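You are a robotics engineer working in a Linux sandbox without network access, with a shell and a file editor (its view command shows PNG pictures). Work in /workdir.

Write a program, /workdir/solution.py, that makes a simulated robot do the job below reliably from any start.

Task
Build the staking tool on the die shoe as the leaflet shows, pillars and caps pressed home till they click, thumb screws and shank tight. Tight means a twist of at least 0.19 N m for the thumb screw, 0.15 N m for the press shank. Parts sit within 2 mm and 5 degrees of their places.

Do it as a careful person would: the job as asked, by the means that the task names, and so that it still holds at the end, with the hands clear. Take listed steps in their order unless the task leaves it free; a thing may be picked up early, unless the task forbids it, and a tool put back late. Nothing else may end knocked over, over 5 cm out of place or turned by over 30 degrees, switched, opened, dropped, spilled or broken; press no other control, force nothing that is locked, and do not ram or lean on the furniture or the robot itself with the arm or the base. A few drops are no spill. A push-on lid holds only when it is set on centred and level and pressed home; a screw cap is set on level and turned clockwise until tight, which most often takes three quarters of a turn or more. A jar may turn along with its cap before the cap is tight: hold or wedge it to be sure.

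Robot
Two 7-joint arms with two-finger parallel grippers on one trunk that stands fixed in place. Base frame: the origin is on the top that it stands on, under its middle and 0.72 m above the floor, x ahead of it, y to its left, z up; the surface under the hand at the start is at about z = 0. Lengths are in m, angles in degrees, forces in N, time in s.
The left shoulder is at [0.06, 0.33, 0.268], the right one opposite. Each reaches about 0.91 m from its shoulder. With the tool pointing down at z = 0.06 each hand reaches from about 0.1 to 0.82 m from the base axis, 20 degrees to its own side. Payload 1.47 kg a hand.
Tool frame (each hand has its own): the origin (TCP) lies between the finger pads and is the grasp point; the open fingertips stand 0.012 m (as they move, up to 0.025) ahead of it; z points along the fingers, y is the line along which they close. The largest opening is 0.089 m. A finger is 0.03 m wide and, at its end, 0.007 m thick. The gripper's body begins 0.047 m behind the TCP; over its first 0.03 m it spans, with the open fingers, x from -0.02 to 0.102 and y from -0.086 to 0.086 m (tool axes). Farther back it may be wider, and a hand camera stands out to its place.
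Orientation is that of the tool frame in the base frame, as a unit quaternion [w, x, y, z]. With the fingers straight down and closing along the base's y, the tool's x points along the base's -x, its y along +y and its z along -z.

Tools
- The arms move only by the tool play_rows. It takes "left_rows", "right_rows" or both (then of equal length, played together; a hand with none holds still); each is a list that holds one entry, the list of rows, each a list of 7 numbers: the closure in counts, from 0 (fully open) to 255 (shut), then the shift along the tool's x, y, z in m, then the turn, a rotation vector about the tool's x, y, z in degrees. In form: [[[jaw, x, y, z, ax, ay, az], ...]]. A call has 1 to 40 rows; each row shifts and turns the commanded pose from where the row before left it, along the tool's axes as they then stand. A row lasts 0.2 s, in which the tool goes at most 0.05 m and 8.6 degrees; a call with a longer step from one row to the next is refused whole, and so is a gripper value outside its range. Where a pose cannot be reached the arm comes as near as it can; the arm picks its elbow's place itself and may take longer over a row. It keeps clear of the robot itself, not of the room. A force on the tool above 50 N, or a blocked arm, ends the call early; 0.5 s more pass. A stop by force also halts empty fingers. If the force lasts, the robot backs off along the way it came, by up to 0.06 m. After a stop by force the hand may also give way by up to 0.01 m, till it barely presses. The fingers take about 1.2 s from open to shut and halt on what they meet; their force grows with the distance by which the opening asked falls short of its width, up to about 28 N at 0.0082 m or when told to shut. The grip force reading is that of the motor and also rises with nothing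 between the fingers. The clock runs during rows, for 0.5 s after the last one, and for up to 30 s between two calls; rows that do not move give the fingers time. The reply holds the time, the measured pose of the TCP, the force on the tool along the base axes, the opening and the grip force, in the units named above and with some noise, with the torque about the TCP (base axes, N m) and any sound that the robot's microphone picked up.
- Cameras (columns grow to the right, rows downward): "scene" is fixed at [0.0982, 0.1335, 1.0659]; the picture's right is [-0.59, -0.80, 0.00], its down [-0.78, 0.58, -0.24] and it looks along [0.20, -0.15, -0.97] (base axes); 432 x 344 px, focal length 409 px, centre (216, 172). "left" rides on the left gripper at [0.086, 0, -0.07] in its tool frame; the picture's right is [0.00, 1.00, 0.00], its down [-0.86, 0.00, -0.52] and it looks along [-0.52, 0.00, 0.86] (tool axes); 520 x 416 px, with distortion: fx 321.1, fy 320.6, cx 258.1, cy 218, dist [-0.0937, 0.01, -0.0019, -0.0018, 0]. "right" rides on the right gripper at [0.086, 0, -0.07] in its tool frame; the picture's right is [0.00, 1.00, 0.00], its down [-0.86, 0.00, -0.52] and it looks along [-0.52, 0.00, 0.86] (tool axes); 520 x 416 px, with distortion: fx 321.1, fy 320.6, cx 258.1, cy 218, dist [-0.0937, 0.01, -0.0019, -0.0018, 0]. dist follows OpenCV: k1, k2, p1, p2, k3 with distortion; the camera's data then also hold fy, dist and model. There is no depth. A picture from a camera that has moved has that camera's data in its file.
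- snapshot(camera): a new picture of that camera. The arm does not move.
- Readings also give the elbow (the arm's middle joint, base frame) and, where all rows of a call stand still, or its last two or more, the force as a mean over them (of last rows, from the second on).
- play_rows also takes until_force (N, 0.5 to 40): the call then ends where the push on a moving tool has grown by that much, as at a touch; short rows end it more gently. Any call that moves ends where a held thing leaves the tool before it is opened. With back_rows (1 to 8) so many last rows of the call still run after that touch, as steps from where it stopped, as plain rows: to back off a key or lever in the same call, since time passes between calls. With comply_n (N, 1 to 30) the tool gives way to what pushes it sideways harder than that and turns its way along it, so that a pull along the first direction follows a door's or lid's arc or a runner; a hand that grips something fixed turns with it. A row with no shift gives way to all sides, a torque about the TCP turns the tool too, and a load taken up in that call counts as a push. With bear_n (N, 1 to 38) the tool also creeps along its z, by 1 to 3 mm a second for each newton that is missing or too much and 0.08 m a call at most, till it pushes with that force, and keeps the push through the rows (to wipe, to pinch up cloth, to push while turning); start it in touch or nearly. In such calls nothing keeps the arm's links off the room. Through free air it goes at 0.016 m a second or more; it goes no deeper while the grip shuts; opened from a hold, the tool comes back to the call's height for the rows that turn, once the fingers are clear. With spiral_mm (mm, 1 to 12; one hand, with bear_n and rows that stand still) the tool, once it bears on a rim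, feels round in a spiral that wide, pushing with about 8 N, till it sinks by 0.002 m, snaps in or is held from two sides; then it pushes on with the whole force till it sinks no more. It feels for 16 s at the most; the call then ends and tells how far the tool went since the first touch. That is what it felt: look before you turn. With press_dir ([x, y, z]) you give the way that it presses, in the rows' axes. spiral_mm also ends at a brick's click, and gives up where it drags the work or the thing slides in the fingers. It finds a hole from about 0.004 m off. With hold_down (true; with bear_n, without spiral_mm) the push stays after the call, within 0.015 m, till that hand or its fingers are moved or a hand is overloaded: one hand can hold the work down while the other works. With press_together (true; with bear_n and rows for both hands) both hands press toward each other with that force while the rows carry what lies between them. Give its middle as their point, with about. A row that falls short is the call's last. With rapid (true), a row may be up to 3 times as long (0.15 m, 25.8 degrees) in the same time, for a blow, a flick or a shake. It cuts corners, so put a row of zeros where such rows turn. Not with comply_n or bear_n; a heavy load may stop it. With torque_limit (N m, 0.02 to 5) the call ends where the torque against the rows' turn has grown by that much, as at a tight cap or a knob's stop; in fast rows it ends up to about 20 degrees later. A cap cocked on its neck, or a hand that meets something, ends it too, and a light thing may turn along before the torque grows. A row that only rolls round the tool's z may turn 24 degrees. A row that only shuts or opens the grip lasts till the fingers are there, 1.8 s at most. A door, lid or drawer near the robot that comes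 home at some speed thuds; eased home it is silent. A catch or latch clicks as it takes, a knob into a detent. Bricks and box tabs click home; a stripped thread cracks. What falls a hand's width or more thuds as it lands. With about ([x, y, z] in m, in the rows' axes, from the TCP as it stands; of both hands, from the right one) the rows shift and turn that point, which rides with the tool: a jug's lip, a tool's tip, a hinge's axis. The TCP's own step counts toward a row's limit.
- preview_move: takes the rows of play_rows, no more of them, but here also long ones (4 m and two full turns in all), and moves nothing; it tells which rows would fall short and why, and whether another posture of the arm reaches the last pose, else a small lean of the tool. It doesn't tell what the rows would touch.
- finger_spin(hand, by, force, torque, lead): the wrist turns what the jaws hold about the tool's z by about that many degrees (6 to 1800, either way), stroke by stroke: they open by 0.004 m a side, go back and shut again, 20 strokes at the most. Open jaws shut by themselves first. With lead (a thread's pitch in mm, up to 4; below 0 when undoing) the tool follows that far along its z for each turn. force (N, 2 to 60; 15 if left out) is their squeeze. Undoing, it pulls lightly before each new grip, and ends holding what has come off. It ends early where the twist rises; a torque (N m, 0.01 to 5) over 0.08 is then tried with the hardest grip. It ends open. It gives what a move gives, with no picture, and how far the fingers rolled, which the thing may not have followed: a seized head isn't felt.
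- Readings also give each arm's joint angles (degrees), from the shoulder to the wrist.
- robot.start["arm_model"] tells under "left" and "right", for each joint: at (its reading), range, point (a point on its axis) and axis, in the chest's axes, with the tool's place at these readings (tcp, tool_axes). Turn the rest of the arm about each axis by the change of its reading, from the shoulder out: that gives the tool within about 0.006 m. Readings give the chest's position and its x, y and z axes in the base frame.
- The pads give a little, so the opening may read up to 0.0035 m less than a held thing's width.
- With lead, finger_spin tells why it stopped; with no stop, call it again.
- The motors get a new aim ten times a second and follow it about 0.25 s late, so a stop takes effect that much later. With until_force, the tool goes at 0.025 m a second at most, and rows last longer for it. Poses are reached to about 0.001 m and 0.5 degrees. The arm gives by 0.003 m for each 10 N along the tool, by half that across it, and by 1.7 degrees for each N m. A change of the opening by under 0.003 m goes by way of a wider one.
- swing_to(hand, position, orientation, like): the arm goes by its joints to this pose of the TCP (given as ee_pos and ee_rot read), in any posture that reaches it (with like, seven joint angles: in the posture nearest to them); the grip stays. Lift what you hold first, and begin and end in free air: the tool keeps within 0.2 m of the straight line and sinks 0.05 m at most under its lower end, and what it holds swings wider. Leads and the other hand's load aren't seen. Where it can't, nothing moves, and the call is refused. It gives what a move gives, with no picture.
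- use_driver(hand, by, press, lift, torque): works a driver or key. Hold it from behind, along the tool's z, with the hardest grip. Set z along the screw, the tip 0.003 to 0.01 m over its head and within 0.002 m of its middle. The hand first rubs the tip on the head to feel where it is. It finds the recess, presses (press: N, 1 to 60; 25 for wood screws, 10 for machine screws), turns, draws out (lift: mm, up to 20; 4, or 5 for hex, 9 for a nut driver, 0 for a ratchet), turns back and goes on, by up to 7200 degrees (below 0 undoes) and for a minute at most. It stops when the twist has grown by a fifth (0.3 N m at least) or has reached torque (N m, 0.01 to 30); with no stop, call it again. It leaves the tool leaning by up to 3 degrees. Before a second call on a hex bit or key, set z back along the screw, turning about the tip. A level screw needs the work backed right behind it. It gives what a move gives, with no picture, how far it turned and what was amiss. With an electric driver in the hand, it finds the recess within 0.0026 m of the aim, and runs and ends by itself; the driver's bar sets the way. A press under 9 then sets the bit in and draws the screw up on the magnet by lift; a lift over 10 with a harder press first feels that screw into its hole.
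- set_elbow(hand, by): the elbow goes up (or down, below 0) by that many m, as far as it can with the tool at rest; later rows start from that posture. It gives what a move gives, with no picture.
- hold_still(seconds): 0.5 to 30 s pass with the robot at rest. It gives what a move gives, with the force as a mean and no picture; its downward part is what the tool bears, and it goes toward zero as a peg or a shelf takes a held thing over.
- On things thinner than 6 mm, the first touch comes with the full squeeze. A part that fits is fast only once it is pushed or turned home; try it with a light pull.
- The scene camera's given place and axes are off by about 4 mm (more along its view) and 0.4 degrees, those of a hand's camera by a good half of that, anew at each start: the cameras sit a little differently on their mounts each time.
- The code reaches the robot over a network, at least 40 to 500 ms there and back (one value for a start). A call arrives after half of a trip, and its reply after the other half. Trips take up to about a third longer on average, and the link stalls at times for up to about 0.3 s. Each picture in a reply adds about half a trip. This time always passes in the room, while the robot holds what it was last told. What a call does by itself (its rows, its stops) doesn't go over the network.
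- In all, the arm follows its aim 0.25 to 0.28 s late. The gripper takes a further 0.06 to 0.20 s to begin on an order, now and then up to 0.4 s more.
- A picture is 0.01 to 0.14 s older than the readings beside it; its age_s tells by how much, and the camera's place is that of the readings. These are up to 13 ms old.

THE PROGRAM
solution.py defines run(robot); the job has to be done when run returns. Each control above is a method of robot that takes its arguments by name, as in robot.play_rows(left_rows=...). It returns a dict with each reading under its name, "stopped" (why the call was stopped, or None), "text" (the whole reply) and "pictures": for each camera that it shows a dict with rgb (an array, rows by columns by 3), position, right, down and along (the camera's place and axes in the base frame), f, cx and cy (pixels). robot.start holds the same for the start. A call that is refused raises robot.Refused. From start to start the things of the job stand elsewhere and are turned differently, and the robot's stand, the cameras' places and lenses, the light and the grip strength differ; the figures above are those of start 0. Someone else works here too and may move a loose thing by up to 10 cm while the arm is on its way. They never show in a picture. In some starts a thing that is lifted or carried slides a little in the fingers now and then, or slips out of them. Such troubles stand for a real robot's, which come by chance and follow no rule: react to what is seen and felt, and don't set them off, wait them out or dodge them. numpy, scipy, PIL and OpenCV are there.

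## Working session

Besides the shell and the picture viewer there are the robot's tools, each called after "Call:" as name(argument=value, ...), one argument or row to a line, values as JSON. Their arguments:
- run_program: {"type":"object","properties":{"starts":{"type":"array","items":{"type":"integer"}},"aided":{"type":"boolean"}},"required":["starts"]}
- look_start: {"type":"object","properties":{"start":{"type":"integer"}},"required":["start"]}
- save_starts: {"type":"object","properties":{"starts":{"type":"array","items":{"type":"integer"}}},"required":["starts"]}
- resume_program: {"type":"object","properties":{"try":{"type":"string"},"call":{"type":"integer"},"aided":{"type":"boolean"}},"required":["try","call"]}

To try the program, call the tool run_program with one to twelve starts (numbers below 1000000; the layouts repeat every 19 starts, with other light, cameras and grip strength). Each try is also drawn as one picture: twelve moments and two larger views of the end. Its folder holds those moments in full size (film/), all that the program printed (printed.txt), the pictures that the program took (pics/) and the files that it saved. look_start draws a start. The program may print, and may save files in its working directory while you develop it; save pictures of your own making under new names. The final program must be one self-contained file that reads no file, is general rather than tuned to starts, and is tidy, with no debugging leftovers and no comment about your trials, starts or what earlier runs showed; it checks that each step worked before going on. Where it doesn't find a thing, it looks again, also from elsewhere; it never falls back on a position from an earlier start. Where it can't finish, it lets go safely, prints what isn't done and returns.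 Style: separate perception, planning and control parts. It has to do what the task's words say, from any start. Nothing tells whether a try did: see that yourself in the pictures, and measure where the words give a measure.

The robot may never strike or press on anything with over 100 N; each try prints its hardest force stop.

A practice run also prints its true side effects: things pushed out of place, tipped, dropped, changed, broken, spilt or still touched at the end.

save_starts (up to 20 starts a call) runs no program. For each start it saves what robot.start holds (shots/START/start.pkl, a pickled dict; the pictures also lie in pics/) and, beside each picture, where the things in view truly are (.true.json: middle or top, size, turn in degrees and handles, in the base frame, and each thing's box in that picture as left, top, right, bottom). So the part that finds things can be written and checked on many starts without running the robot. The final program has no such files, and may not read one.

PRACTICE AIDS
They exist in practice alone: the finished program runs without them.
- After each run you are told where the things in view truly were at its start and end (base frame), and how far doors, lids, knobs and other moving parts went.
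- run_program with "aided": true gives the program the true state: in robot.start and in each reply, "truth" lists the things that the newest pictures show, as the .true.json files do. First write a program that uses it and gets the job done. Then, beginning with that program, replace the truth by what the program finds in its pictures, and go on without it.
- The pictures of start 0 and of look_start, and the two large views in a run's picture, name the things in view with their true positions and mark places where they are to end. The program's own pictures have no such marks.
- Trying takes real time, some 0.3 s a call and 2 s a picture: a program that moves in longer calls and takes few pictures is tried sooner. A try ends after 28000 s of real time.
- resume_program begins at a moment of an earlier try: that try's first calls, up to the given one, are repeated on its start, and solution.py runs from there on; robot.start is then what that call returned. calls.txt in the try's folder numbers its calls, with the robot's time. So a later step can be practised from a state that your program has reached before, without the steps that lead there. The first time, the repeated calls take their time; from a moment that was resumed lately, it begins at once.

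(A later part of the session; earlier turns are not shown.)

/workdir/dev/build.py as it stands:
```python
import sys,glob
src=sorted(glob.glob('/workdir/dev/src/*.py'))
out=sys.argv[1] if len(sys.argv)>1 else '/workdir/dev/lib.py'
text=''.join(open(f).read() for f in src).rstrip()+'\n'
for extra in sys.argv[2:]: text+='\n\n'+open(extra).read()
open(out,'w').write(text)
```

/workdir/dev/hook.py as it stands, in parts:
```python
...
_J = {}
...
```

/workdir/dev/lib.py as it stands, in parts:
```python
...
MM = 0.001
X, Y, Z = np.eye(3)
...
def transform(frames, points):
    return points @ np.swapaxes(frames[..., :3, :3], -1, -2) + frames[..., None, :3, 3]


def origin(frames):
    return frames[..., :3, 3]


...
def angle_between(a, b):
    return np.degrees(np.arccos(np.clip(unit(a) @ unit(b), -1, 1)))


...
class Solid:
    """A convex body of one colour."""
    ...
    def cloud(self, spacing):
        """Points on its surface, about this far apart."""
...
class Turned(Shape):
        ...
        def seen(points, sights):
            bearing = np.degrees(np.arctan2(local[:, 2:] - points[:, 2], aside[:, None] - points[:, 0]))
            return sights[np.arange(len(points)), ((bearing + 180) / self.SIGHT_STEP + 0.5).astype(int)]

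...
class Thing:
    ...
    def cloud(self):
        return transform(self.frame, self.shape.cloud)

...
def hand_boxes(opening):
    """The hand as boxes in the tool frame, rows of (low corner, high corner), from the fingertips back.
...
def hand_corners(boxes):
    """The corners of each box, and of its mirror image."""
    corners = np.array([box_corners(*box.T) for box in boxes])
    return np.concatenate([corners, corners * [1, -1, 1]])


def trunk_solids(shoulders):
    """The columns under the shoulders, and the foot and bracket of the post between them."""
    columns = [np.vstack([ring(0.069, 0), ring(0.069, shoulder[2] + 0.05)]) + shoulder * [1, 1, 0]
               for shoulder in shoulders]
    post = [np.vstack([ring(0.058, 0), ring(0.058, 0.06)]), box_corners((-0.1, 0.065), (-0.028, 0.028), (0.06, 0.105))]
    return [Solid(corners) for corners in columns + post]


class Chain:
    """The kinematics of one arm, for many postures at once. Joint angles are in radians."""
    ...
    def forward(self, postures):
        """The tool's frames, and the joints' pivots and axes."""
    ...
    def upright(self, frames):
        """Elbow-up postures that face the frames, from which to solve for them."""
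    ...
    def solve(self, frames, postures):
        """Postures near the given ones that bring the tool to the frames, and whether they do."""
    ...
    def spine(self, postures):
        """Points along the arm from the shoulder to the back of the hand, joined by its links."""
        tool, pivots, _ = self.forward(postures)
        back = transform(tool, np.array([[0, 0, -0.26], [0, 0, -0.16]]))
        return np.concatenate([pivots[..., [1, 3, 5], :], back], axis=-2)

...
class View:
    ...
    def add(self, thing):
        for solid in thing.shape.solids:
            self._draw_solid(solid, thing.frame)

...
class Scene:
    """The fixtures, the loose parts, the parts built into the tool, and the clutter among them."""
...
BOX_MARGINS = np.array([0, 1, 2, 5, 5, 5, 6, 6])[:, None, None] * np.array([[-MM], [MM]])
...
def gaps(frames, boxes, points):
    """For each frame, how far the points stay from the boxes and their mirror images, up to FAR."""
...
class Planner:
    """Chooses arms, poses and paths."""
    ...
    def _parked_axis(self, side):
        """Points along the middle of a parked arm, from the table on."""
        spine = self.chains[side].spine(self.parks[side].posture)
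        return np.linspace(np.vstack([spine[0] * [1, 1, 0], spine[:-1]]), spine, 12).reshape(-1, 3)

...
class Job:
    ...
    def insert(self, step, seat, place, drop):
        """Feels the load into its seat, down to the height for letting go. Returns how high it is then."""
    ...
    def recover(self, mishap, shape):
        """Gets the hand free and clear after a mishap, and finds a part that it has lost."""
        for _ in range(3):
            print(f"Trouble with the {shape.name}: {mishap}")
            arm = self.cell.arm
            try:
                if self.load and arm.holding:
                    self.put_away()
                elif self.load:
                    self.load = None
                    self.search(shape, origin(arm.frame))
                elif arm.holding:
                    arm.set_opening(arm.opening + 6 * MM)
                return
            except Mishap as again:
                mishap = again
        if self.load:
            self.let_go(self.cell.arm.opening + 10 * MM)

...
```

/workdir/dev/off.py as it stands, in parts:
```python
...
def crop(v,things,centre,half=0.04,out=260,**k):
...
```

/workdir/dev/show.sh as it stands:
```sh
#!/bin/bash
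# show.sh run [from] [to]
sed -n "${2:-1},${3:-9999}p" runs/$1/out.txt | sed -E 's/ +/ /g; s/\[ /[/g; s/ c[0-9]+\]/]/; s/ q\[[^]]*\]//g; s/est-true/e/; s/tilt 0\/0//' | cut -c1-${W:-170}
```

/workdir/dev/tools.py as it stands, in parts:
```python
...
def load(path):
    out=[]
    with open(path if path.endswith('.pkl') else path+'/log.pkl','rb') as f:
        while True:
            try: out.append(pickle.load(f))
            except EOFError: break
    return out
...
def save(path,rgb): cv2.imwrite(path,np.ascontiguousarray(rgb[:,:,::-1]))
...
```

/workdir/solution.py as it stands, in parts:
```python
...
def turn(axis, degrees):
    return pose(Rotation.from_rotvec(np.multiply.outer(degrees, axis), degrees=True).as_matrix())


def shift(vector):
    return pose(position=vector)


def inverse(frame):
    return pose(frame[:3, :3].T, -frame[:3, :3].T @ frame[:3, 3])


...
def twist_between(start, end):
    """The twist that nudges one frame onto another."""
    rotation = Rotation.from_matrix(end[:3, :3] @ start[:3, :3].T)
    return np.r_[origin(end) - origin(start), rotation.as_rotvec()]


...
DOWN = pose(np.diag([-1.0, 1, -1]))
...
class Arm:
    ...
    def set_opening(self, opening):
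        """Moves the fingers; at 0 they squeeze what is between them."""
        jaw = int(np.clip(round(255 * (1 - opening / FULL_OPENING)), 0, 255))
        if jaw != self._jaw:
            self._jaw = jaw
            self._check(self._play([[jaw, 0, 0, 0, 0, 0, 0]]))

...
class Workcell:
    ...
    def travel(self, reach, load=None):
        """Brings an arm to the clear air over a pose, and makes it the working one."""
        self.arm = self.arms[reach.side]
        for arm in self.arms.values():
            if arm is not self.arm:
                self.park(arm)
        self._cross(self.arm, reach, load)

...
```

```bash
cd /workdir; for s in 0 1 2 3 4 10 12 17; do echo "== $s"; grep -E "Trouble|No view|REFUSED|OUT OF|Traceback" runs/014_start$s/out.txt | sed -E 's/^\[[^]]*\] *//; s/Trouble with the //' | cut -c1-110 | uniq -c | head -9; done
```

```text
== 0
      1 backing plate: stopped in row 1 (left hand): the held thing left the tool; the commanded pose is now the measu
      1 backing plate: it met something on its way down
      1 REFUSED swing_to it found no way there; nothing moved [ 14.1 -99.8 162.5] [104.8 -30.9   0.1 154.7  -4.1  70.7
      1 No view from there: the robot refused: it found no way there; nothing moved
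== 1
      2 pillar cap: it is no longer between the fingers
== 2
      1 REFUSED swing_to it found no way there; nothing moved [156.  239.4 161.7] [  59.7   30.5    2.6   98.6   57.2 
      1 staking punch: the robot refused: it found no way there; nothing moved
      1 REFUSED swing_to it found no way there; nothing moved [156.3 239.6 161.6] [  59.6   30.7    2.7   98.6   57.7 
      1 staking punch: the robot refused: it found no way there; nothing moved
      1 REFUSED swing_to it found no way there; nothing moved [156.6 239.2 161.6] [  59.5   30.7    2.7   98.6   57.6 
      1 staking punch: the robot refused: it found no way there; nothing moved
      1 REFUSED swing_to it found no way there; nothing moved [156.1 239.3 161.6] [  59.6   30.6    2.7   98.8   57.7 
      1 staking punch: the robot refused: it found no way there; nothing moved
      1 REFUSED swing_to it found no way there; nothing moved [156.4 239.7 161.6] [  59.5   31.7    2.6   96.9   56.6 
== 3
      1 No view from there: stopped (right hand): the force on the tool passed its limit at 50 N (the readings are fro
      1 No view from there: stopped (left hand): the force on the tool passed its limit at 50 N (the readings are from
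     12 die spring: it is out of reach
== 4
      1 staking punch: the hand met something on its way down
      1 staking punch: there is no way to grip it
      1 staking punch: the fingers didn't close on it as expected
      7 staking punch: there is no way to grip it
      2 staking punch: the hand met something on its way down
== 10
      1 guide pillar: stopped in row 11 (left hand): the held thing left the tool; the commanded pose is now the measu
      1 die spring: it is no longer between the fingers
      1 die spring: stopped (right hand): the held thing left the tool; the commanded pose is now the measured one
      1 thumb screw: stopped in row 5 (right hand): the held thing left the tool; the commanded pose is now the measur
     11 thumb screw: there is no way to grip it
== 12
     12 staking punch: there is no way to grip it
== 17
      1 REFUSED swing_to it found no way there; nothing moved [144.5 255.5 335.5] [  63.1    5.7    3.   110.2   68.8 
      1 dowel pin: the robot refused: it found no way there; nothing moved
      1 stop post: it is stuck
      2 stop post: it is no longer between the fingers
      9 stop post: it is stuck
```

```bash
cd /workdir; export OMP_NUM_THREADS=1; grep -h REFUSED runs/014_start{0,2,17}/out.txt | sed -E 's/ +/ /g' | cut -c1-260 | sed -n '1,2p;14,20p' | sort -u | head -4; echo; W=200 dev/show.sh 014_start3 | grep -B3 -A1 -E "No view" | cut -c1-230| head -12;  W=150 dev/show.sh 014_start3 | grep -B8 -m1 "out of reach"; echo; W=150 dev/show.sh 014_start17 | grep -B4 -m1 "is stuck"; python - <<'E'
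import sys; sys.path.insert(0,'dev')
from off import *
log=load('runs/014_start3')
for i,(n,k,r) in enumerate(log):
    if 'passed its limit' in (r.get('stopped') or ''):
        s='left' if 'left hand' in r['stopped'] else 'right'
        print(i,n,{a:np.round(b,3) for a,b in k.items() if a in('position','like')},'at',r[s+'_ee_pos'],r[s+'_force'],r[s+'_joint angles'],'from',[x[2][s+'_ee_pos'] for x in log[:i] if s+'_ee_pos' in x[2]][-1]); print(r['stopped'][:300])
E
```

```text
[427 863s c177] REFUSED swing_to it found no way there; nothing moved [156. 239.4 161.7] [ 59.7 30.5 2.6 98.6 57.2 73.1 -126.2] from [ 15.6 14.9 2.5 114. 40. 71.1 -126.4]
[808 1821s c246] REFUSED swing_to it found no way there; nothing moved [ 14.1 -99.8 162.5] [104.8 -30.9 0.1 154.7 -4.1 70.7 -13.3] from [ 77.4 -33.8 2.9 156.6 2.4 71.3 3.5]
[99 238s c113] REFUSED swing_to it found no way there; nothing moved [144.5 255.5 335.5] [ 63.1 5.7 3. 110.2 68.8 58.9 -103.9] from [ 17.9 13.5 3.6 95.2 53.1 75.6 -107.7]

No view from there: stopped (right hand): the force on the tool passed its limit at 50 N (the readings are from after the stop); the commanded pose is now the measured one
No view from there: stopped (left hand): the force on the tool passed its limit at 50 N (the readings are from after the stop); the commanded pose is now the measured one
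[19 30s] find_fixtures leaflet[502 158 133] t61 y-89.7 leaflet[506 864 133] t61 y-89.9 rack[268 400 10] t0 y-90.1 shoe[221 152 10] t0 y89.9
[424 912s] transfer cost 2.8 grip c1.6 tip[6.2 13.3] drop5.0 | l c0.2 lean30 op39 | l c1.0 lean30 op39
[430 929s] settle spring m0.71 q0.78 d[-0.9 -0. 0. ] r0.0 e [-0.6 0.5 0. ] 
[432 934s] pick opening 24.8 of 25.4
[438 941s] track spring q0.45 d[0.4 0.6 0. ] r1.4 e [0.3 0.2 0.6] tilt 1/0
[440 946s] push touched False short by 0.0 F[1.5 0.4 -0.3]
[441 953s] push touched False short by 0.0 F[2.5 3.8 0.4]
[441 953s] insert height 5.0
[444 955s] settle spring m0.49 q0.75 d[-1.2 -0.2 -0. ] r0.0 e [0.2 0.5 -0. ] 
Trouble with the die spring: it is out of reach

[256 531s] settle post m1.03 q0.90 d[0. -0. 5.3] r1.0 e [-0.5 -0.1 0.3] tilt 1/0
[256 531s] relocate post[318 442 34] t1 moved 6.0 e [-0.5 -0.1 0.3] tilt 1/0
[256 531s] transfer cost 1.2 grip c1.0 tip[1.9 16.2] drop0.0 | l c0.0 lean14 op27 | l c0.2 lean15 op27
[261 545s] settle post m0.33 q0.56 d[0.5 0.1 0. ] r0.0 e [0. 0.1 0.3] tilt 1/0
Trouble with the stop post: it is stuck
2 swing_to {'position': array([ 0.56, -0.44,  0.33]), 'like': array([ -17.96,    6.57,    5.85,   91.94,   -1.05,   81.58, -117.02])} at [0.5731, -0.3381, 0.332] [-0.7, -0.1, 1.6] [-7.4, 7.0, 7.0, 91.5, -0.6, 81.7, -121.9] from [0.4629, 0.014, 0.3311]
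stopped (right hand): the force on the tool passed its limit at 50 N (the readings are from after the stop); the commanded pose is now the measured one
12 swing_to {'position': array([0.55, 0.47, 0.38]), 'like': array([-16.82,  -0.1 ,   1.1 ,  94.51,  -0.6 ,  78.18, -45.82])} at [0.5694, 0.299, 0.39] [-0.6, 0.2, 0.3] [16.7, -1.9, -12.6, 95.5, -1.1, 75.6, -27.5] from [0.4891, 0.0396, 0.4094]
stopped (left hand): the force on the tool passed its limit at 50 N (the readings are from after the stop); the commanded pose is now the measured one
```

```bash
cd /workdir; export OMP_NUM_THREADS=1; python - <<'E'
import sys; sys.path.insert(0,'dev')
from off import *
for run in ('014_start2','014_start17','014_start0'):
    log=load('runs/'+run); seen=set()
    for i,(n,k,r) in enumerate(log):
        if n=='preview_move' and 'fall short' in r['text'] and len(seen)<1:
            seen.add(1); print(run,i,r['text'][:520]); print([x for x in r if x not in('text','pictures')])
m=log[0][2]['arm_model']['left']; print(m['range']); c=Chain(log[0][2],'left')
q=np.radians([0,0,0,90,0,90,0.]); T,p,a=c.forward(q); print(p*1000,origin(T)*1000)
E
grep -E "finger|collid|self" start0/pics/000_scene.json | head -3
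```

```text
014_start2 428 right hand would fall short: row 11 (row 11: the arm would meet the other arm; short by 0.012 m and 1.0 degrees; no clear posture reaches the last pose from here; it does with the tool turned by [-2.0, 12.0, 9.0] degrees about the base axes)
['stopped', 'right hand would fall short', 'truth']
014_start17 100 right hand would fall short: row 10, 11 (row 10: the arm would meet the other arm; short by 0.017 m and 1.0 degrees; no clear posture reaches the last pose from here)
['stopped', 'right hand would fall short', 'truth']
014_start0 809 right hand would fall short: row 6, 7, 8 (row 6: the arm would meet the robot's body; short by 0.003 m and 2.0 degrees; no clear posture reaches the last pose from here; it does with the tool turned by [8.0, 28.0, -5.0] degrees about the base axes)
['stopped', 'right hand would fall short', 'truth']
[[-175.0, 175.0], [-116.0, 118.0], [-175.0, 175.0], [-3.0, 181.0], [-175.0, 175.0], [-95.0, 178.0], [-175.0, 175.0]]
[[ 59.9  330.1  268.2 ]
 [ 59.9  330.1  268.2 ]
 [ 59.94 330.05 561.2 ]
 [112.45 330.09 561.28]
 [455.   330.18 638.74]
 [455.   330.18 638.74]
 [530.95 330.14 541.75]] [530.96 330.14 391.95]
```

```bash
cd /workdir; python - <<'E'
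from PIL import Image
import glob
a=Image.open('runs/014_start12/film.png'); print(a.size)
w,h=a.size
a.crop((0,int(h*0.52),w,h)).resize((1200,int(1200*h*0.48/w))).save('tmp/a.png')
E
```

```text
(1280, 1000)
```

View /workdir/tmp/a.png

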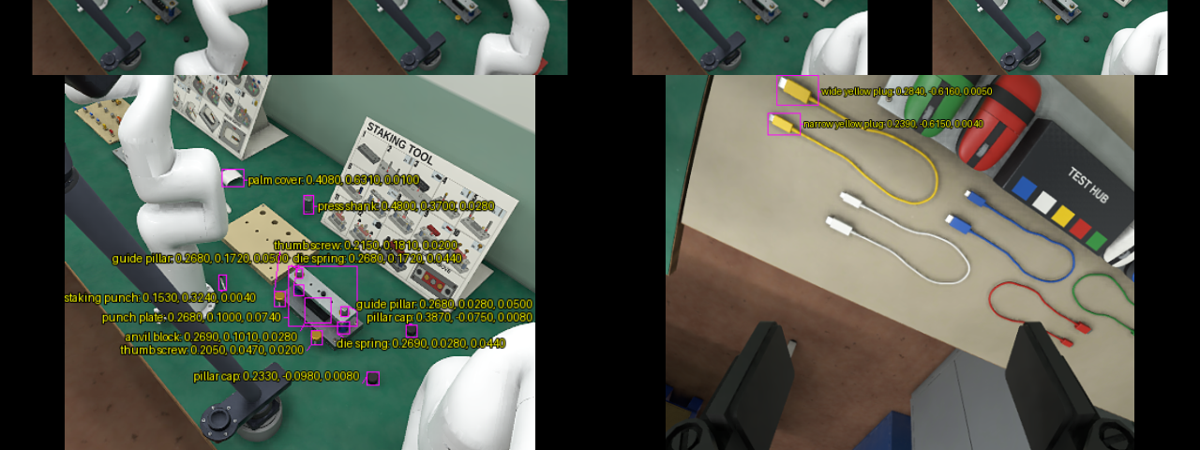

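```bash
cd /workdir; export OMP_NUM_THREADS=1; cat > tmp/e1.py <<'E'

def experiment(job):
    cell, P = job.cell, job.planner
    robot = _J['rec']._r
    seed = int(abs(robot.start['left_ee_pos'][0] * 1e4 + robot.start['right_ee_pos'][1] * 1e5))
    rng = np.random.default_rng(seed); out = []
    for side in ('left', 'right'):
        cell.travel(P.readies[side]); arm = cell.arm
        arm.set_opening(0.02)
        t0 = time.time()
        while time.time() - t0 < 200:
            centre = P.chains['left'].shoulder * [1, 1, 0] if rng.uniform() < 0.8 else np.zeros(3)
            az = np.radians(rng.uniform(-100, 20) if centre[1] else rng.uniform(-70, 70)); r = rng.uniform(0.08, 0.22 if centre[1] else 0.15)
            p = centre + [r * np.cos(az), r * np.sin(az), rng.choice([0.025, 0.025, 0.12])]
            F = shift(p) @ turn(Z, np.degrees(az) + rng.normal() * 45) @ turn(Y, rng.choice([0, rng.uniform(0, 75), rng.uniform(0, 75)])) @ turn(Z, rng.uniform(0, 360)) @ DOWN
            tw = twist_between(np.eye(4), inverse(arm._aim) @ F)
            try: rep = robot.preview_move(**{side + '_rows': [[[arm._jaw, *tw[:3].tolist(), *np.degrees(tw[3:]).tolist()]]]})
            except robot.Refused as e: rep = {'text': 'refused ' + str(e)}
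            out.append((side, F, rep['text'], {k: cell.link.readings[k] for k in ('left_joint angles', 'right_joint angles')}))
    pickle.dump(out, open('prev.pkl', 'wb')); print(len(out))
E
python dev/build.py solution.py dev/hook.py tmp/e1.py
```

```text
(no output)
```

Call:
run_program(
  starts=[12,2],
  aided=true,
)

```text
start 12: the program ran to its end; ended at 216 s after 1049 calls; force stops 0; side effects: none; picture: runs/015_start12/film.png
truly, at the start (base frame, m): anvil block middle [0.098, 0.085, 0.008], turned 97.0 degrees; punch plate middle [0.429, -0.302, 0.006], turned 82.0 degrees; backing plate middle [0.286, -0.31, 0.008], turned -180.0 degrees; dowel pin middle [0.402, 0.15, 0.015], turned 170.0 degrees; stop post middle [0.363, 0.138, 0.029], turned 159.0 degrees; die spring middle [0.395, -0.157, 0.024], turned 154.0 degrees; staking punch middle [0.152, 0.182, 0.004], turned 103.0 degrees; dowel pin middle [0.409, 0.302, 0.015], turned 53.0 degrees; stop post middle [0.393, 0.09, 0.029], turned 53.0 degrees; die spring middle [0.306, -0.097, 0.024], turned -136.0 degrees; staking punch middle [0.153, 0.324, 0.004], turned 158.0 degrees; guide pillar middle [0.373, 0.435, 0.05], turned -90.0 degrees; thumb screw middle [0.205, 0.047, 0.02], turned 156.0 degrees; pillar cap middle [0.387, -0.075, 0.008], turned -29.0 degrees; guide pillar middle [0.373, 0.385, 0.05], turned -90.0 degrees; thumb screw middle [0.215, 0.181, 0.02], turned 62.0 degrees
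truly, at the end (base frame, m): anvil block middle [0.098, 0.085, 0.008], turned 97.0 degrees; punch plate middle [0.429, -0.302, 0.006], turned 82.0 degrees; backing plate middle [0.286, -0.31, 0.008], turned -180.0 degrees; dowel pin middle [0.402, 0.15, 0.015], turned 170.0 degrees; stop post middle [0.363, 0.138, 0.029], turned 159.0 degrees; die spring middle [0.395, -0.157, 0.024], turned 154.0 degrees; staking punch middle [0.152, 0.182, 0.004], turned 103.0 degrees; dowel pin middle [0.409, 0.302, 0.015], turned 53.0 degrees; stop post middle [0.393, 0.09, 0.029], turned 53.0 degrees; die spring middle [0.306, -0.097, 0.024], turned -136.0 degrees; staking punch middle [0.153, 0.324, 0.004], turned 158.0 degrees; guide pillar middle [0.373, 0.435, 0.05], turned -90.0 degrees; thumb screw middle [0.205, 0.047, 0.02], turned 156.0 degrees; pillar cap middle [0.387, -0.075, 0.008], turned -29.0 degrees; guide pillar middle [0.373, 0.385, 0.05], turned -90.0 degrees; thumb screw middle [0.215, 0.181, 0.02], turned 62.0 degrees
left 21 troubles 0

start 2: the program ran to its end; ended at 228 s after 1002 calls; force stops 0; side effects: none; picture: runs/015_start2/film.png
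truly, at the start (base frame, m): anvil block middle [0.219, -0.008, 0.008], turned -165.0 degrees; punch plate middle [0.545, -0.24, 0.006], turned 19.0 degrees; backing plate middle [0.353, -0.177, 0.008], turned -5.0 degrees; dowel pin middle [0.45, 0.159, 0.015], turned 139.0 degrees; stop post middle [0.429, 0.066, 0.029], turned 156.0 degrees; die spring middle [0.251, -0.336, 0.024], turned 142.0 degrees; staking punch middle [0.129, 0.251, 0.004], turned 69.0 degrees; dowel pin middle [0.127, 0.149, 0.015], turned -79.0 degrees; stop post middle [0.478, -0.035, 0.029], turned 114.0 degrees; die spring middle [0.396, -0.406, 0.024], turned -103.0 degrees; staking punch middle [0.376, 0.082, 0.004], turned 161.0 degrees; guide pillar middle [0.423, 0.385, 0.05], turned -90.0 degrees; thumb screw middle [0.478, 0.1, 0.02], turned 149.0 degrees; pillar cap middle [0.204, -0.077, 0.008], turned -102.0 degrees; guide pillar middle [0.423, 0.335, 0.05], turned -90.0 degrees; thumb screw middle [0.207, 0.135, 0.02], turned -112.0 degrees
truly, at the end (base frame, m): anvil block middle [0.219, -0.008, 0.008], turned -165.0 degrees; punch plate middle [0.545, -0.24, 0.006], turned 19.0 degrees; backing plate middle [0.353, -0.177, 0.008], turned -5.0 degrees; dowel pin middle [0.45, 0.159, 0.015], turned 139.0 degrees; stop post middle [0.429, 0.066, 0.029], turned 156.0 degrees; die spring middle [0.251, -0.336, 0.024], turned 142.0 degrees; staking punch middle [0.129, 0.251, 0.004], turned 69.0 degrees; stop post middle [0.478, -0.035, 0.029], turned 114.0 degrees; die spring middle [0.396, -0.406, 0.024], turned -103.0 degrees; staking punch middle [0.376, 0.082, 0.004], turned 161.0 degrees; guide pillar middle [0.423, 0.385, 0.05], turned -90.0 degrees; thumb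 screw middle [0.478, 0.1, 0.02], turned 149.0 degrees; pillar cap middle [0.204, -0.077, 0.008], turned -102.0 degrees; guide pillar middle [0.423, 0.335, 0.05], turned -90.0 degrees; thumb screw middle [0.207, 0.135, 0.02], turned -112.0 degrees; pillar cap middle [0.351, -0.075, 0.008], turned -90.0 degrees
left 21 troubles 0
```

```bash
cd /workdir; export OMP_NUM_THREADS=1; cat > tmp/a11.py <<'E'
import sys; sys.path.insert(0,'dev')
from off import *
import re,collections
D=sum((pickle.load(open(f'runs/015_start{s}/prev.pkl','rb')) for s in (12,2)),[])
c=collections.Counter((s,re.sub(r'-?[\d.]+','#',t.split('(',1)[-1]).replace('row #: ','').replace('short by # m and # degrees; ','').replace(' about the base axes','').replace('the last pose','LP').replace('the arm would ','')[:130]) for s,F,t,q in D)
for k,v in c.most_common(16): print(v,*k)
st=load('runs/015_start12')[0][2]; ch={s:Chain(st,s) for s in ('left','right')}; C=ch['left'].shoulder
ok=lambda t:'no clear posture' not in t and 'no posture' not in t
for side in ch:
  for z in (0.025,0.12):
    print(side,z,'rows lean 0,<25,<50,<75; cols r 80..220')
    for lo,hi in ((-1,1),(1,25),(25,50),(50,76)):
        row=[]
        for r0 in np.arange(0.08,0.22,0.02):
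            S=[ok(t) for s,F,t,q in D if s==side and abs(F[2,3]-z)<.01 and r0<=np.linalg.norm((origin(F)-C)[:2])<r0+.02 and lo<angle_between(F[:3,2],-Z)<=hi and np.linalg.norm(origin(F)[:2])>0.13]
            row.append('%2d/%-2d'%(sum(S),len(S)))
        print('  ',*row)
E
python tmp/a11.py
```

```text
717 left every row is in reach
476 right every row is in reach
140 right meet the other arm; no clear posture reaches LP from here; it does with the tool turned by [#, #, #] degrees)
86 left meet the robot's body; no clear posture reaches LP from here)
84 left meet the robot's body; no clear posture reaches LP from here; it does with the tool turned by [#, #, #] degrees)
77 right meet the robot's body; no clear posture reaches LP from here; it does with the tool turned by [#, #, #] degrees)
75 right meet the other arm; no clear posture reaches LP from here)
65 left joint #, # at its end (# is at the shoulder); no clear posture reaches LP from here; it does with the tool turned by [#, #, #] deg
46 right the arm is stretched; no clear posture reaches LP from here)
45 left joint #, # at its end (# is at the shoulder); another posture of the arm reaches LP)
42 right the arm is stretched; no clear posture reaches LP from here; it does with the tool turned by [#, #, #] degrees)
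40 left meet the robot's body; another posture of the arm reaches LP)
35 right meet the robot's body; no clear posture reaches LP from here)
32 left joint #, # at its end (# is at the shoulder); no clear posture reaches LP from here)
29 right meet the robot's body; another posture of the arm reaches LP)
12 left joint # at its end (# is at the shoulder); another posture of the arm reaches LP)
left 0.025 rows lean 0,<25,<50,<75; cols r 80..220
    0/23  0/38  3/21 22/27 29/30 27/27 35/35  0/0 
    0/18  4/15  5/7  16/17 12/12 20/20 16/16  0/0 
    2/21 20/24 11/12 26/28 14/14 13/16 23/23  2/2 
    3/19 13/17 17/21 16/20 20/21 15/16 14/16  0/1 
left 0.12 rows lean 0,<25,<50,<75; cols r 80..220
    0/13  3/16 17/20 12/14 14/14 17/17 10/10  0/0 
    1/9   5/6   6/11 12/12  6/6  12/12 10/11  1/1 
    0/12 13/15  8/8   5/5   8/8  12/12 10/10  0/0 
    1/5   5/7   6/7   6/6   8/9   6/6   6/8   2/2 
right 0.025 rows lean 0,<25,<50,<75; cols r 80..220
    0/27  0/15  3/32  7/22 14/21 24/27 23/27  3/3 
    0/13  1/19  5/11  8/16  7/12 12/12 11/11  1/1 
    1/10 11/20 16/21  6/12  7/9   8/12  9/14  0/0 
    2/15  7/21 11/17  9/20 11/20 10/15  6/16  0/0 
right 0.12 rows lean 0,<25,<50,<75; cols r 80..220
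    0/10  0/13  3/14  1/9   5/8  12/16 13/14  2/2 
    0/6   1/14  0/9   3/8   5/6   1/1   9/11  1/1 
    0/4   4/11  7/7   8/8   5/7  10/11  3/5   0/0 
    0/6   5/9   8/13  3/5   7/10  7/14  3/9   0/0 
```

```bash
cd /workdir; export OMP_NUM_THREADS=1; cat > tmp/a12.py <<'E'
import sys; sys.path.insert(0,'dev')
from off import *
from scipy.optimize import minimize
D=sum((pickle.load(open(f'runs/015_start{s}/prev.pkl','rb')) for s in (12,2)),[])
st=load('runs/015_start12')[0][2]; ch={s:Chain(st,s) for s in ('left','right')}; C=ch['left'].shoulder
P=Planner(ch,Scene(lambda:0))
ok=lambda t:'no clear posture' not in t
def seg(p,a,b):
    t=np.clip(((p-a)*(b-a)).sum(-1,keepdims=True)/((b-a)**2).sum(-1,keepdims=True),0,1); return np.linalg.norm(p-a-t*(b-a),axis=-1)
hb=hand_boxes(0.02); hc=[np.vstack([Solid(c).cloud(0.008) for c in hand_corners(hb[k])]) for k in (slice(0,3),slice(3,5),slice(5,6),slice(6,8))]
def feats(side,near):
    S=[d for d in D if d[0]==side and (np.linalg.norm(origin(d[1])[:2])<0.151)==(near=='post') and 'stretched' not in d[2]]
    F=np.array([d[1] for d in S]); q,sol=ch[side].solve(F,ch[side].upright(F)); y=np.array([ok(d[2]) for d in S]); direct=np.array(['every row' in d[2] for d in S])
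    lim=((q>ch[side].limits[:,0])&(q<ch[side].limits[:,1])).all(1); sp=ch[side].spine(q)
    a,b=(C*[1,1,0],C+0.02*Z) if near=='col' else (np.zeros(3),0.08*Z)
    f={n:seg(transform(F,h),a,b).min(1) for n,h in zip(('fing','body','upper','cam'),hc)}
    line=lambda i:np.linspace(sp[:,i],sp[:,i+1],10)
    f['flange']=seg(line(3),a,b).min(0); f['wrist']=seg(line(2),a,b).min(0); f['fore']=seg(line(1),a,b).min(0)
    ua,ub=(sp[:,0],sp[:,1]) if side=='left' else ch['left'].spine(P.parks['left'].posture)[:2]
    if near=='col':
      f['U.wrist']=seg(np.concatenate([line(2),line(3)]),ua,ub).min(0); f['U.cam']=seg(np.moveaxis(transform(F,hc[3]),1,0),ua,ub).min(0)
    return f,y,direct,sol&lim,q
for side,near in (('left','col'),('right','col'),('left','post'),('right','post')):
    f,y,direct,good,q=feats(side,near); X_=np.array(list(f.values())).T*1000
    print(side,near,len(y),'feasible',y.sum(),'myIK ok of feasible',(good&y).sum())
    m=good&(direct|~y)
    th_=np.percentile(X_[m&y],1,axis=0)
    err=lambda t:(((X_[m]>t).all(1))&~y[m]).sum()+(~(X_[m]>t).all(1)&y[m]).sum()
    for it in range(4):
        for k in range(len(th_)):
            c=np.r_[0,np.arange(40,220,1.)]; e=[err(np.where(np.arange(len(th_))==k,v,th_)) for v in c]; th_[k]=c[np.argmin(e)]
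    p=(X_[m]>th_).all(1)
    print('  thr',dict(zip(f,th_.astype(int).tolist())),'false ok',(p&~y[m]).sum(),'false no',(~p&y[m]).sum(),'of',m.sum())
    print('  min feasible',X_[m&y].min(0).astype(int), 'j4max',np.degrees(q[m&y,3].max()).round(),'j2min',np.degrees(q[m&y,1].min()).round(),'j6',np.degrees(q[m&y,5]).max().round())
E
python tmp/a12.py
```

```text
left col 839 feasible 596 myIK ok of feasible 417
  thr {'fing': 68, 'body': 58, 'upper': 0, 'cam': 40, 'flange': 0, 'wrist': 0, 'fore': 0, 'U.wrist': 0, 'U.cam': 0} false ok 21 false no 1 of 473
  min feasible [ 67  61  68  48 143 125  96 139  74] j4max 180.0 j2min -68.0 j6 104.0
right col 629 feasible 331 myIK ok of feasible 322
  thr {'fing': 65, 'body': 64, 'upper': 0, 'cam': 57, 'flange': 144, 'wrist': 152, 'fore': 175, 'U.wrist': 0, 'U.cam': 85} false ok 38 false no 9 of 569
  min feasible [ 67  66  63  57 131 131 180 132  84] j4max 159.0 j2min 0.0 j6 108.0
left post 249 feasible 218 myIK ok of feasible 199
  thr {'fing': 0, 'body': 0, 'upper': 0, 'cam': 0, 'flange': 136, 'wrist': 0, 'fore': 0} false ok 15 false no 0 of 211
  min feasible [ 51  22  28  18 136 198 198] j4max 180.0 j2min -55.0 j6 124.0
right post 216 feasible 184 myIK ok of feasible 171
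  thr {'fing': 51, 'body': 0, 'upper': 41, 'cam': 40, 'flange': 0, 'wrist': 0, 'fore': 0} false ok 15 false no 7 of 189
  min feasible [ 51  32  34  26 127 171 171] j4max 180.0 j2min -52.0 j6 111.0
```

```bash
cd /workdir; export OMP_NUM_THREADS=1; cat > tmp/a13.py <<'E'
exec(open('tmp/a12.py').read().split('def feats')[0])
def seeds(c,F,base):
    heading=transform(F,-0.25*Z[None])[:,0]-c.shoulder
    q=np.tile(np.radians(base),(len(F),1)); q[:,0]+=np.arctan2(heading[:,1],heading[:,0])*np.sign(c.axes[0,2])
    tools,_,axes=c.forward(q); e=Rotation.from_matrix(F[:,:3,:3]@np.swapaxes(tools[:,:3,:3],1,2)).as_quat(canonical=True)
    q[:,6]=2*np.arctan2((e[:,:3]*axes[:,6]).sum(1),e[:,3]); return q
c=ch['left']; S=[d for d in D if d[0]=='left' and np.linalg.norm(origin(d[1])[:2])>0.151]
F=np.array([d[1] for d in S]); y=np.array([ok(d[2]) for d in S]); r=np.linalg.norm((origin(F)-C)[:,:2],axis=1)
tr=np.vstack([s.cloud(7*MM) for s in trunk_solids([C])]); g=np.array([gaps(f[None],hb+BOX_MARGINS,tr)[0] for f in F])
print('hand gap ok: feasible',(y&(g>0)).sum(),'infeasible',(~y&(g>0)).sum(),'of',y.sum())
done=np.zeros(len(F),bool)
for base in ([0,0,0,115,0,65,0],[0,-20,0,160,150,-25,0],[0,-20,0,160,-150,-25,0],[30,-20,0,160,90,20,0],[-30,-20,0,160,-90,20,0],[30,-20,0,160,-90,-20,0],[-30,-20,0,160,90,-20,0],[50,30,-50,165,0,40,0],[-50,30,50,165,0,40,0]):
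    q,sol=c.solve(F,seeds(c,F,np.array(base,float))); sl=np.degrees(np.minimum(q-c.limits[:,0],c.limits[:,1]-q)).min(1); good=sol&(sl>3)&(np.abs(q[:,5])>0.1)
    new=good&~done&(g>0); done|=good
    print(base,'alone',(good&y&(g>0)).sum(),'new',(new&y).sum(),'new infeasible',(new&~y).sum(),'median q',np.degrees(np.median(q[new],0)).round() if new.any() else '')
m=y&(g>0)&~done; print('left over',m.sum()); print('r<.115 ok',(done&y&(g>0)&(r<.115)).sum(),(y&(r<.115)).sum())
# other arm
c=ch['right']; S=[d for d in D if d[0]=='right' and np.linalg.norm(origin(d[1])[:2])>0.151 and 'stretched' not in d[2]]
F=np.array([d[1] for d in S]); y=np.array([ok(d[2]) for d in S]); q,sol=c.solve(F,c.upright(F)); sp=c.spine(q)
g=np.array([gaps(f[None],hb+BOX_MARGINS,tr)[0] for f in F]); A=P._parked_axis('left'); T=cKDTree(A); U=cKDTree(A[A[:,2]>0.22])
line=lambda i:np.linspace(sp[:,i],sp[:,i+1],8)
X_=1000*np.array([T.query(line(1))[0].min(0),T.query(line(2))[0].min(0),T.query(line(3))[0].min(0),U.query(transform(F,hand_corners(hb).reshape(-1,3)))[0].min(1)]).T
m=sol&(g>0)
for t in ([205,205,205,0],[180,150,145,90],[180,160,150,100],[180,165,160,110],[190,180,165,110],[180,180,180,120]):
    p=(X_>t).all(1); print(t,'ok',(m&p&y).sum(),'false ok',(m&p&~y).sum(),'of',(m&y).sum())
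E
python tmp/a13.py
```

```text
hand gap ok: feasible 525 infeasible 10 of 596
[0, 0, 0, 115, 0, 65, 0] alone 334 new 334 new infeasible 8 median q [ 29.  -2.  -0. 158.   2.  68.  -0.]
[0, -20, 0, 160, 150, -25, 0] alone 202 new 27 new infeasible 0 median q [ 18.   9.  -2. 154. 147. -33.  -3.]
[0, -20, 0, 160, -150, -25, 0] alone 197 new 1 new infeasible 0 median q [  19.  -16.    3.  156. -170.  -49.  -84.]
[30, -20, 0, 160, 90, 20, 0] alone 334 new 0 new infeasible 0 median q 
[-30, -20, 0, 160, -90, 20, 0] alone 337 new 1 new infeasible 0 median q [  24.   20.    2.  145.    4.   75. -172.]
[30, -20, 0, 160, -90, -20, 0] alone 194 new 0 new infeasible 0 median q 
[-30, -20, 0, 160, 90, -20, 0] alone 195 new 0 new infeasible 0 median q 
[50, 30, -50, 165, 0, 40, 0] alone 399 new 61 new infeasible 0 median q [ 85. -37. -61. 176. -52.  53.  32.]
[-50, 30, 50, 165, 0, 40, 0] alone 401 new 3 new infeasible 0 median q [-34. -42.  61. 178.  51.  57.  89.]
left over 98
r<.115 ok 30 48
[205, 205, 205, 0] ok 189 false ok 14 of 299
[180, 150, 145, 90] ok 290 false ok 29 of 299
[180, 160, 150, 100] ok 280 false ok 19 of 299
[180, 165, 160, 110] ok 268 false ok 17 of 299
[190, 180, 165, 110] ok 250 false ok 15 of 299
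[180, 180, 180, 120] ok 241 false ok 14 of 299
```

```bash
cd /workdir; export OMP_NUM_THREADS=1; W=135 dev/show.sh 014_start4 | grep -E "punch|push|insert|transfer" | grep -v "settle\|take_stock" | sed -n '/relocate punch/,$p' | sed -E 's/^\[([0-9]+) [0-9]+s\]/\1/' | head -26; echo; W=135 dev/show.sh 014_start10 | grep -A4 -m1 "Trouble with the thumb"; python - <<'E'
import sys; sys.path.insert(0,'dev')
from off import *
log=load('runs/014_start17')
for i,(n,k,r) in enumerate(log[:330]):
    if i>255 and n=='play_rows' and 7<k.get('until_force',0)<9: print(i,r['left_ee_pos'],log[i-1][2]['left_ee_pos'],r['left_force'],log[i-1][2]['left_force'],r['left_opening'],(r['stopped'] or '')[:40])
E
```

```text
449 relocate punch[358 190 4] t86 moved 0.5 e [0.2 -1. -0.9] tilt 86/86
449 transfer cost 10.4 grip c6.6 tip[2.3 10.6] drop20.0 | r c2.4 lean26 op14 | r c1.2 lean60 op24
467 track punch q0.61 d[-0.2 -0. -0.4] r0.1 e [-0.9 0.7 0.8] 
470 push touched True short by 7.5 F[0.1 0.2 0.1]
472 track punch q0.47 d[-0.2 -0. 0. ] r0.3 e [-1.2 1.8 0.9] tilt 0/3
475 push touched True short by 7.7 F[-0.1 0.1 1.6]
477 track punch q0.33 d[-0.3 -0.1 0.1] r0.7 e [-0.9 2.4 0.3] tilt 1/4
480 push touched True short by 7.7 F[-0.5 1.5 0.3]
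482 track punch q0.34 d[0.2 0. -0.4] r0.4 e [-0.5 3. 0.6] tilt 0/6
485 push touched True short by 7.1 F[-0.3 -0.9 0.5]
487 track punch q0.45 d[-0.1 0. -0.2] r0.2 e [-0.8 3.8 0.3] tilt 0/9
490 push touched True short by 6.3 F[0.7 0. 0.8]
492 track punch q0.43 d[0.1 0. -0.1] r0.2 e [-0. 3.9 0.2] tilt 0/11
495 push touched True short by 6.0 F[0.1 -0.5 0. ]
497 track punch q0.43 d[-0.5 -0.1 0.3] r1.1 e [-0.9 5.2 -0.1] tilt 1/14
500 push touched True short by 5.8 F[0.6 0. 0.3]
502 track punch q0.66 d[0.4 -0.1 0.2] r1.0 e [-1.2 5.9 -0.1] tilt 1/16
505 push touched True short by 5.6 F[0.7 -0.1 0.3]
507 track punch q0.48 d[0. -0.1 0.2] r0.3 e [-1. 7.4 -0.6] tilt 0/19
510 push touched True short by 4.7 F[0.4 -0.2 1.6]
512 track punch q0.11 d[-0.4 -0.1 0.3] r1.0 e [-1.1 8.3 -0.6] tilt 1/23
515 push touched True short by 4.3 F[-1. -0.5 1.2]
517 track punch q0.43 d[0.4 -0. -0. ] r0.9 e [-1.2 8.6 -1.5] tilt 1/26
520 push touched False short by 0.0 F[-1. 0.8 4.5]
521 push touched False short by 0.0 F[-1.6 0. 2.6]
521 insert height 20.0

Trouble with the thumb screw: stopped in row 5 (right hand): the held thing left the tool; the commanded pose is now the measured one
[625 1300s] take_stock 3 views: screw[119 4 20] t0 screw[257 124 20] t180
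[634 1322s] settle plate m2.08 q1.00 d[-0.2 -0.1 0. ] r0.0 e [-0.1 -0.1 0.1] 
[634 1322s] measure_backing off 0.6
[643 1341s] settle screw m1.06 q0.69 d[0. 0. 0.3] r1.0 e [0.1 -0.4 -0.2] tilt 179/180
263 [0.3217, 0.4434, 0.0747] [0.3217, 0.4434, 0.0747] [-0.4, -0.2, 0.7] [-0.3, 0.2, -0.3] 0.0149 stopped in row 3 (left hand): the force 
302 [0.3214, 0.4417, 0.0749] [0.3214, 0.4418, 0.0748] [0.3, -0.8, -0.3] [0.1, -2.2, 0.1] 0.0148 stopped in row 3 (left hand): the force 
318 [0.3185, 0.446, 0.075] [0.3184, 0.446, 0.075] [1.7, 0.4, -0.2] [2.2, -0.7, -0.1] 0.0147 stopped in row 3 (left hand): the force 
```

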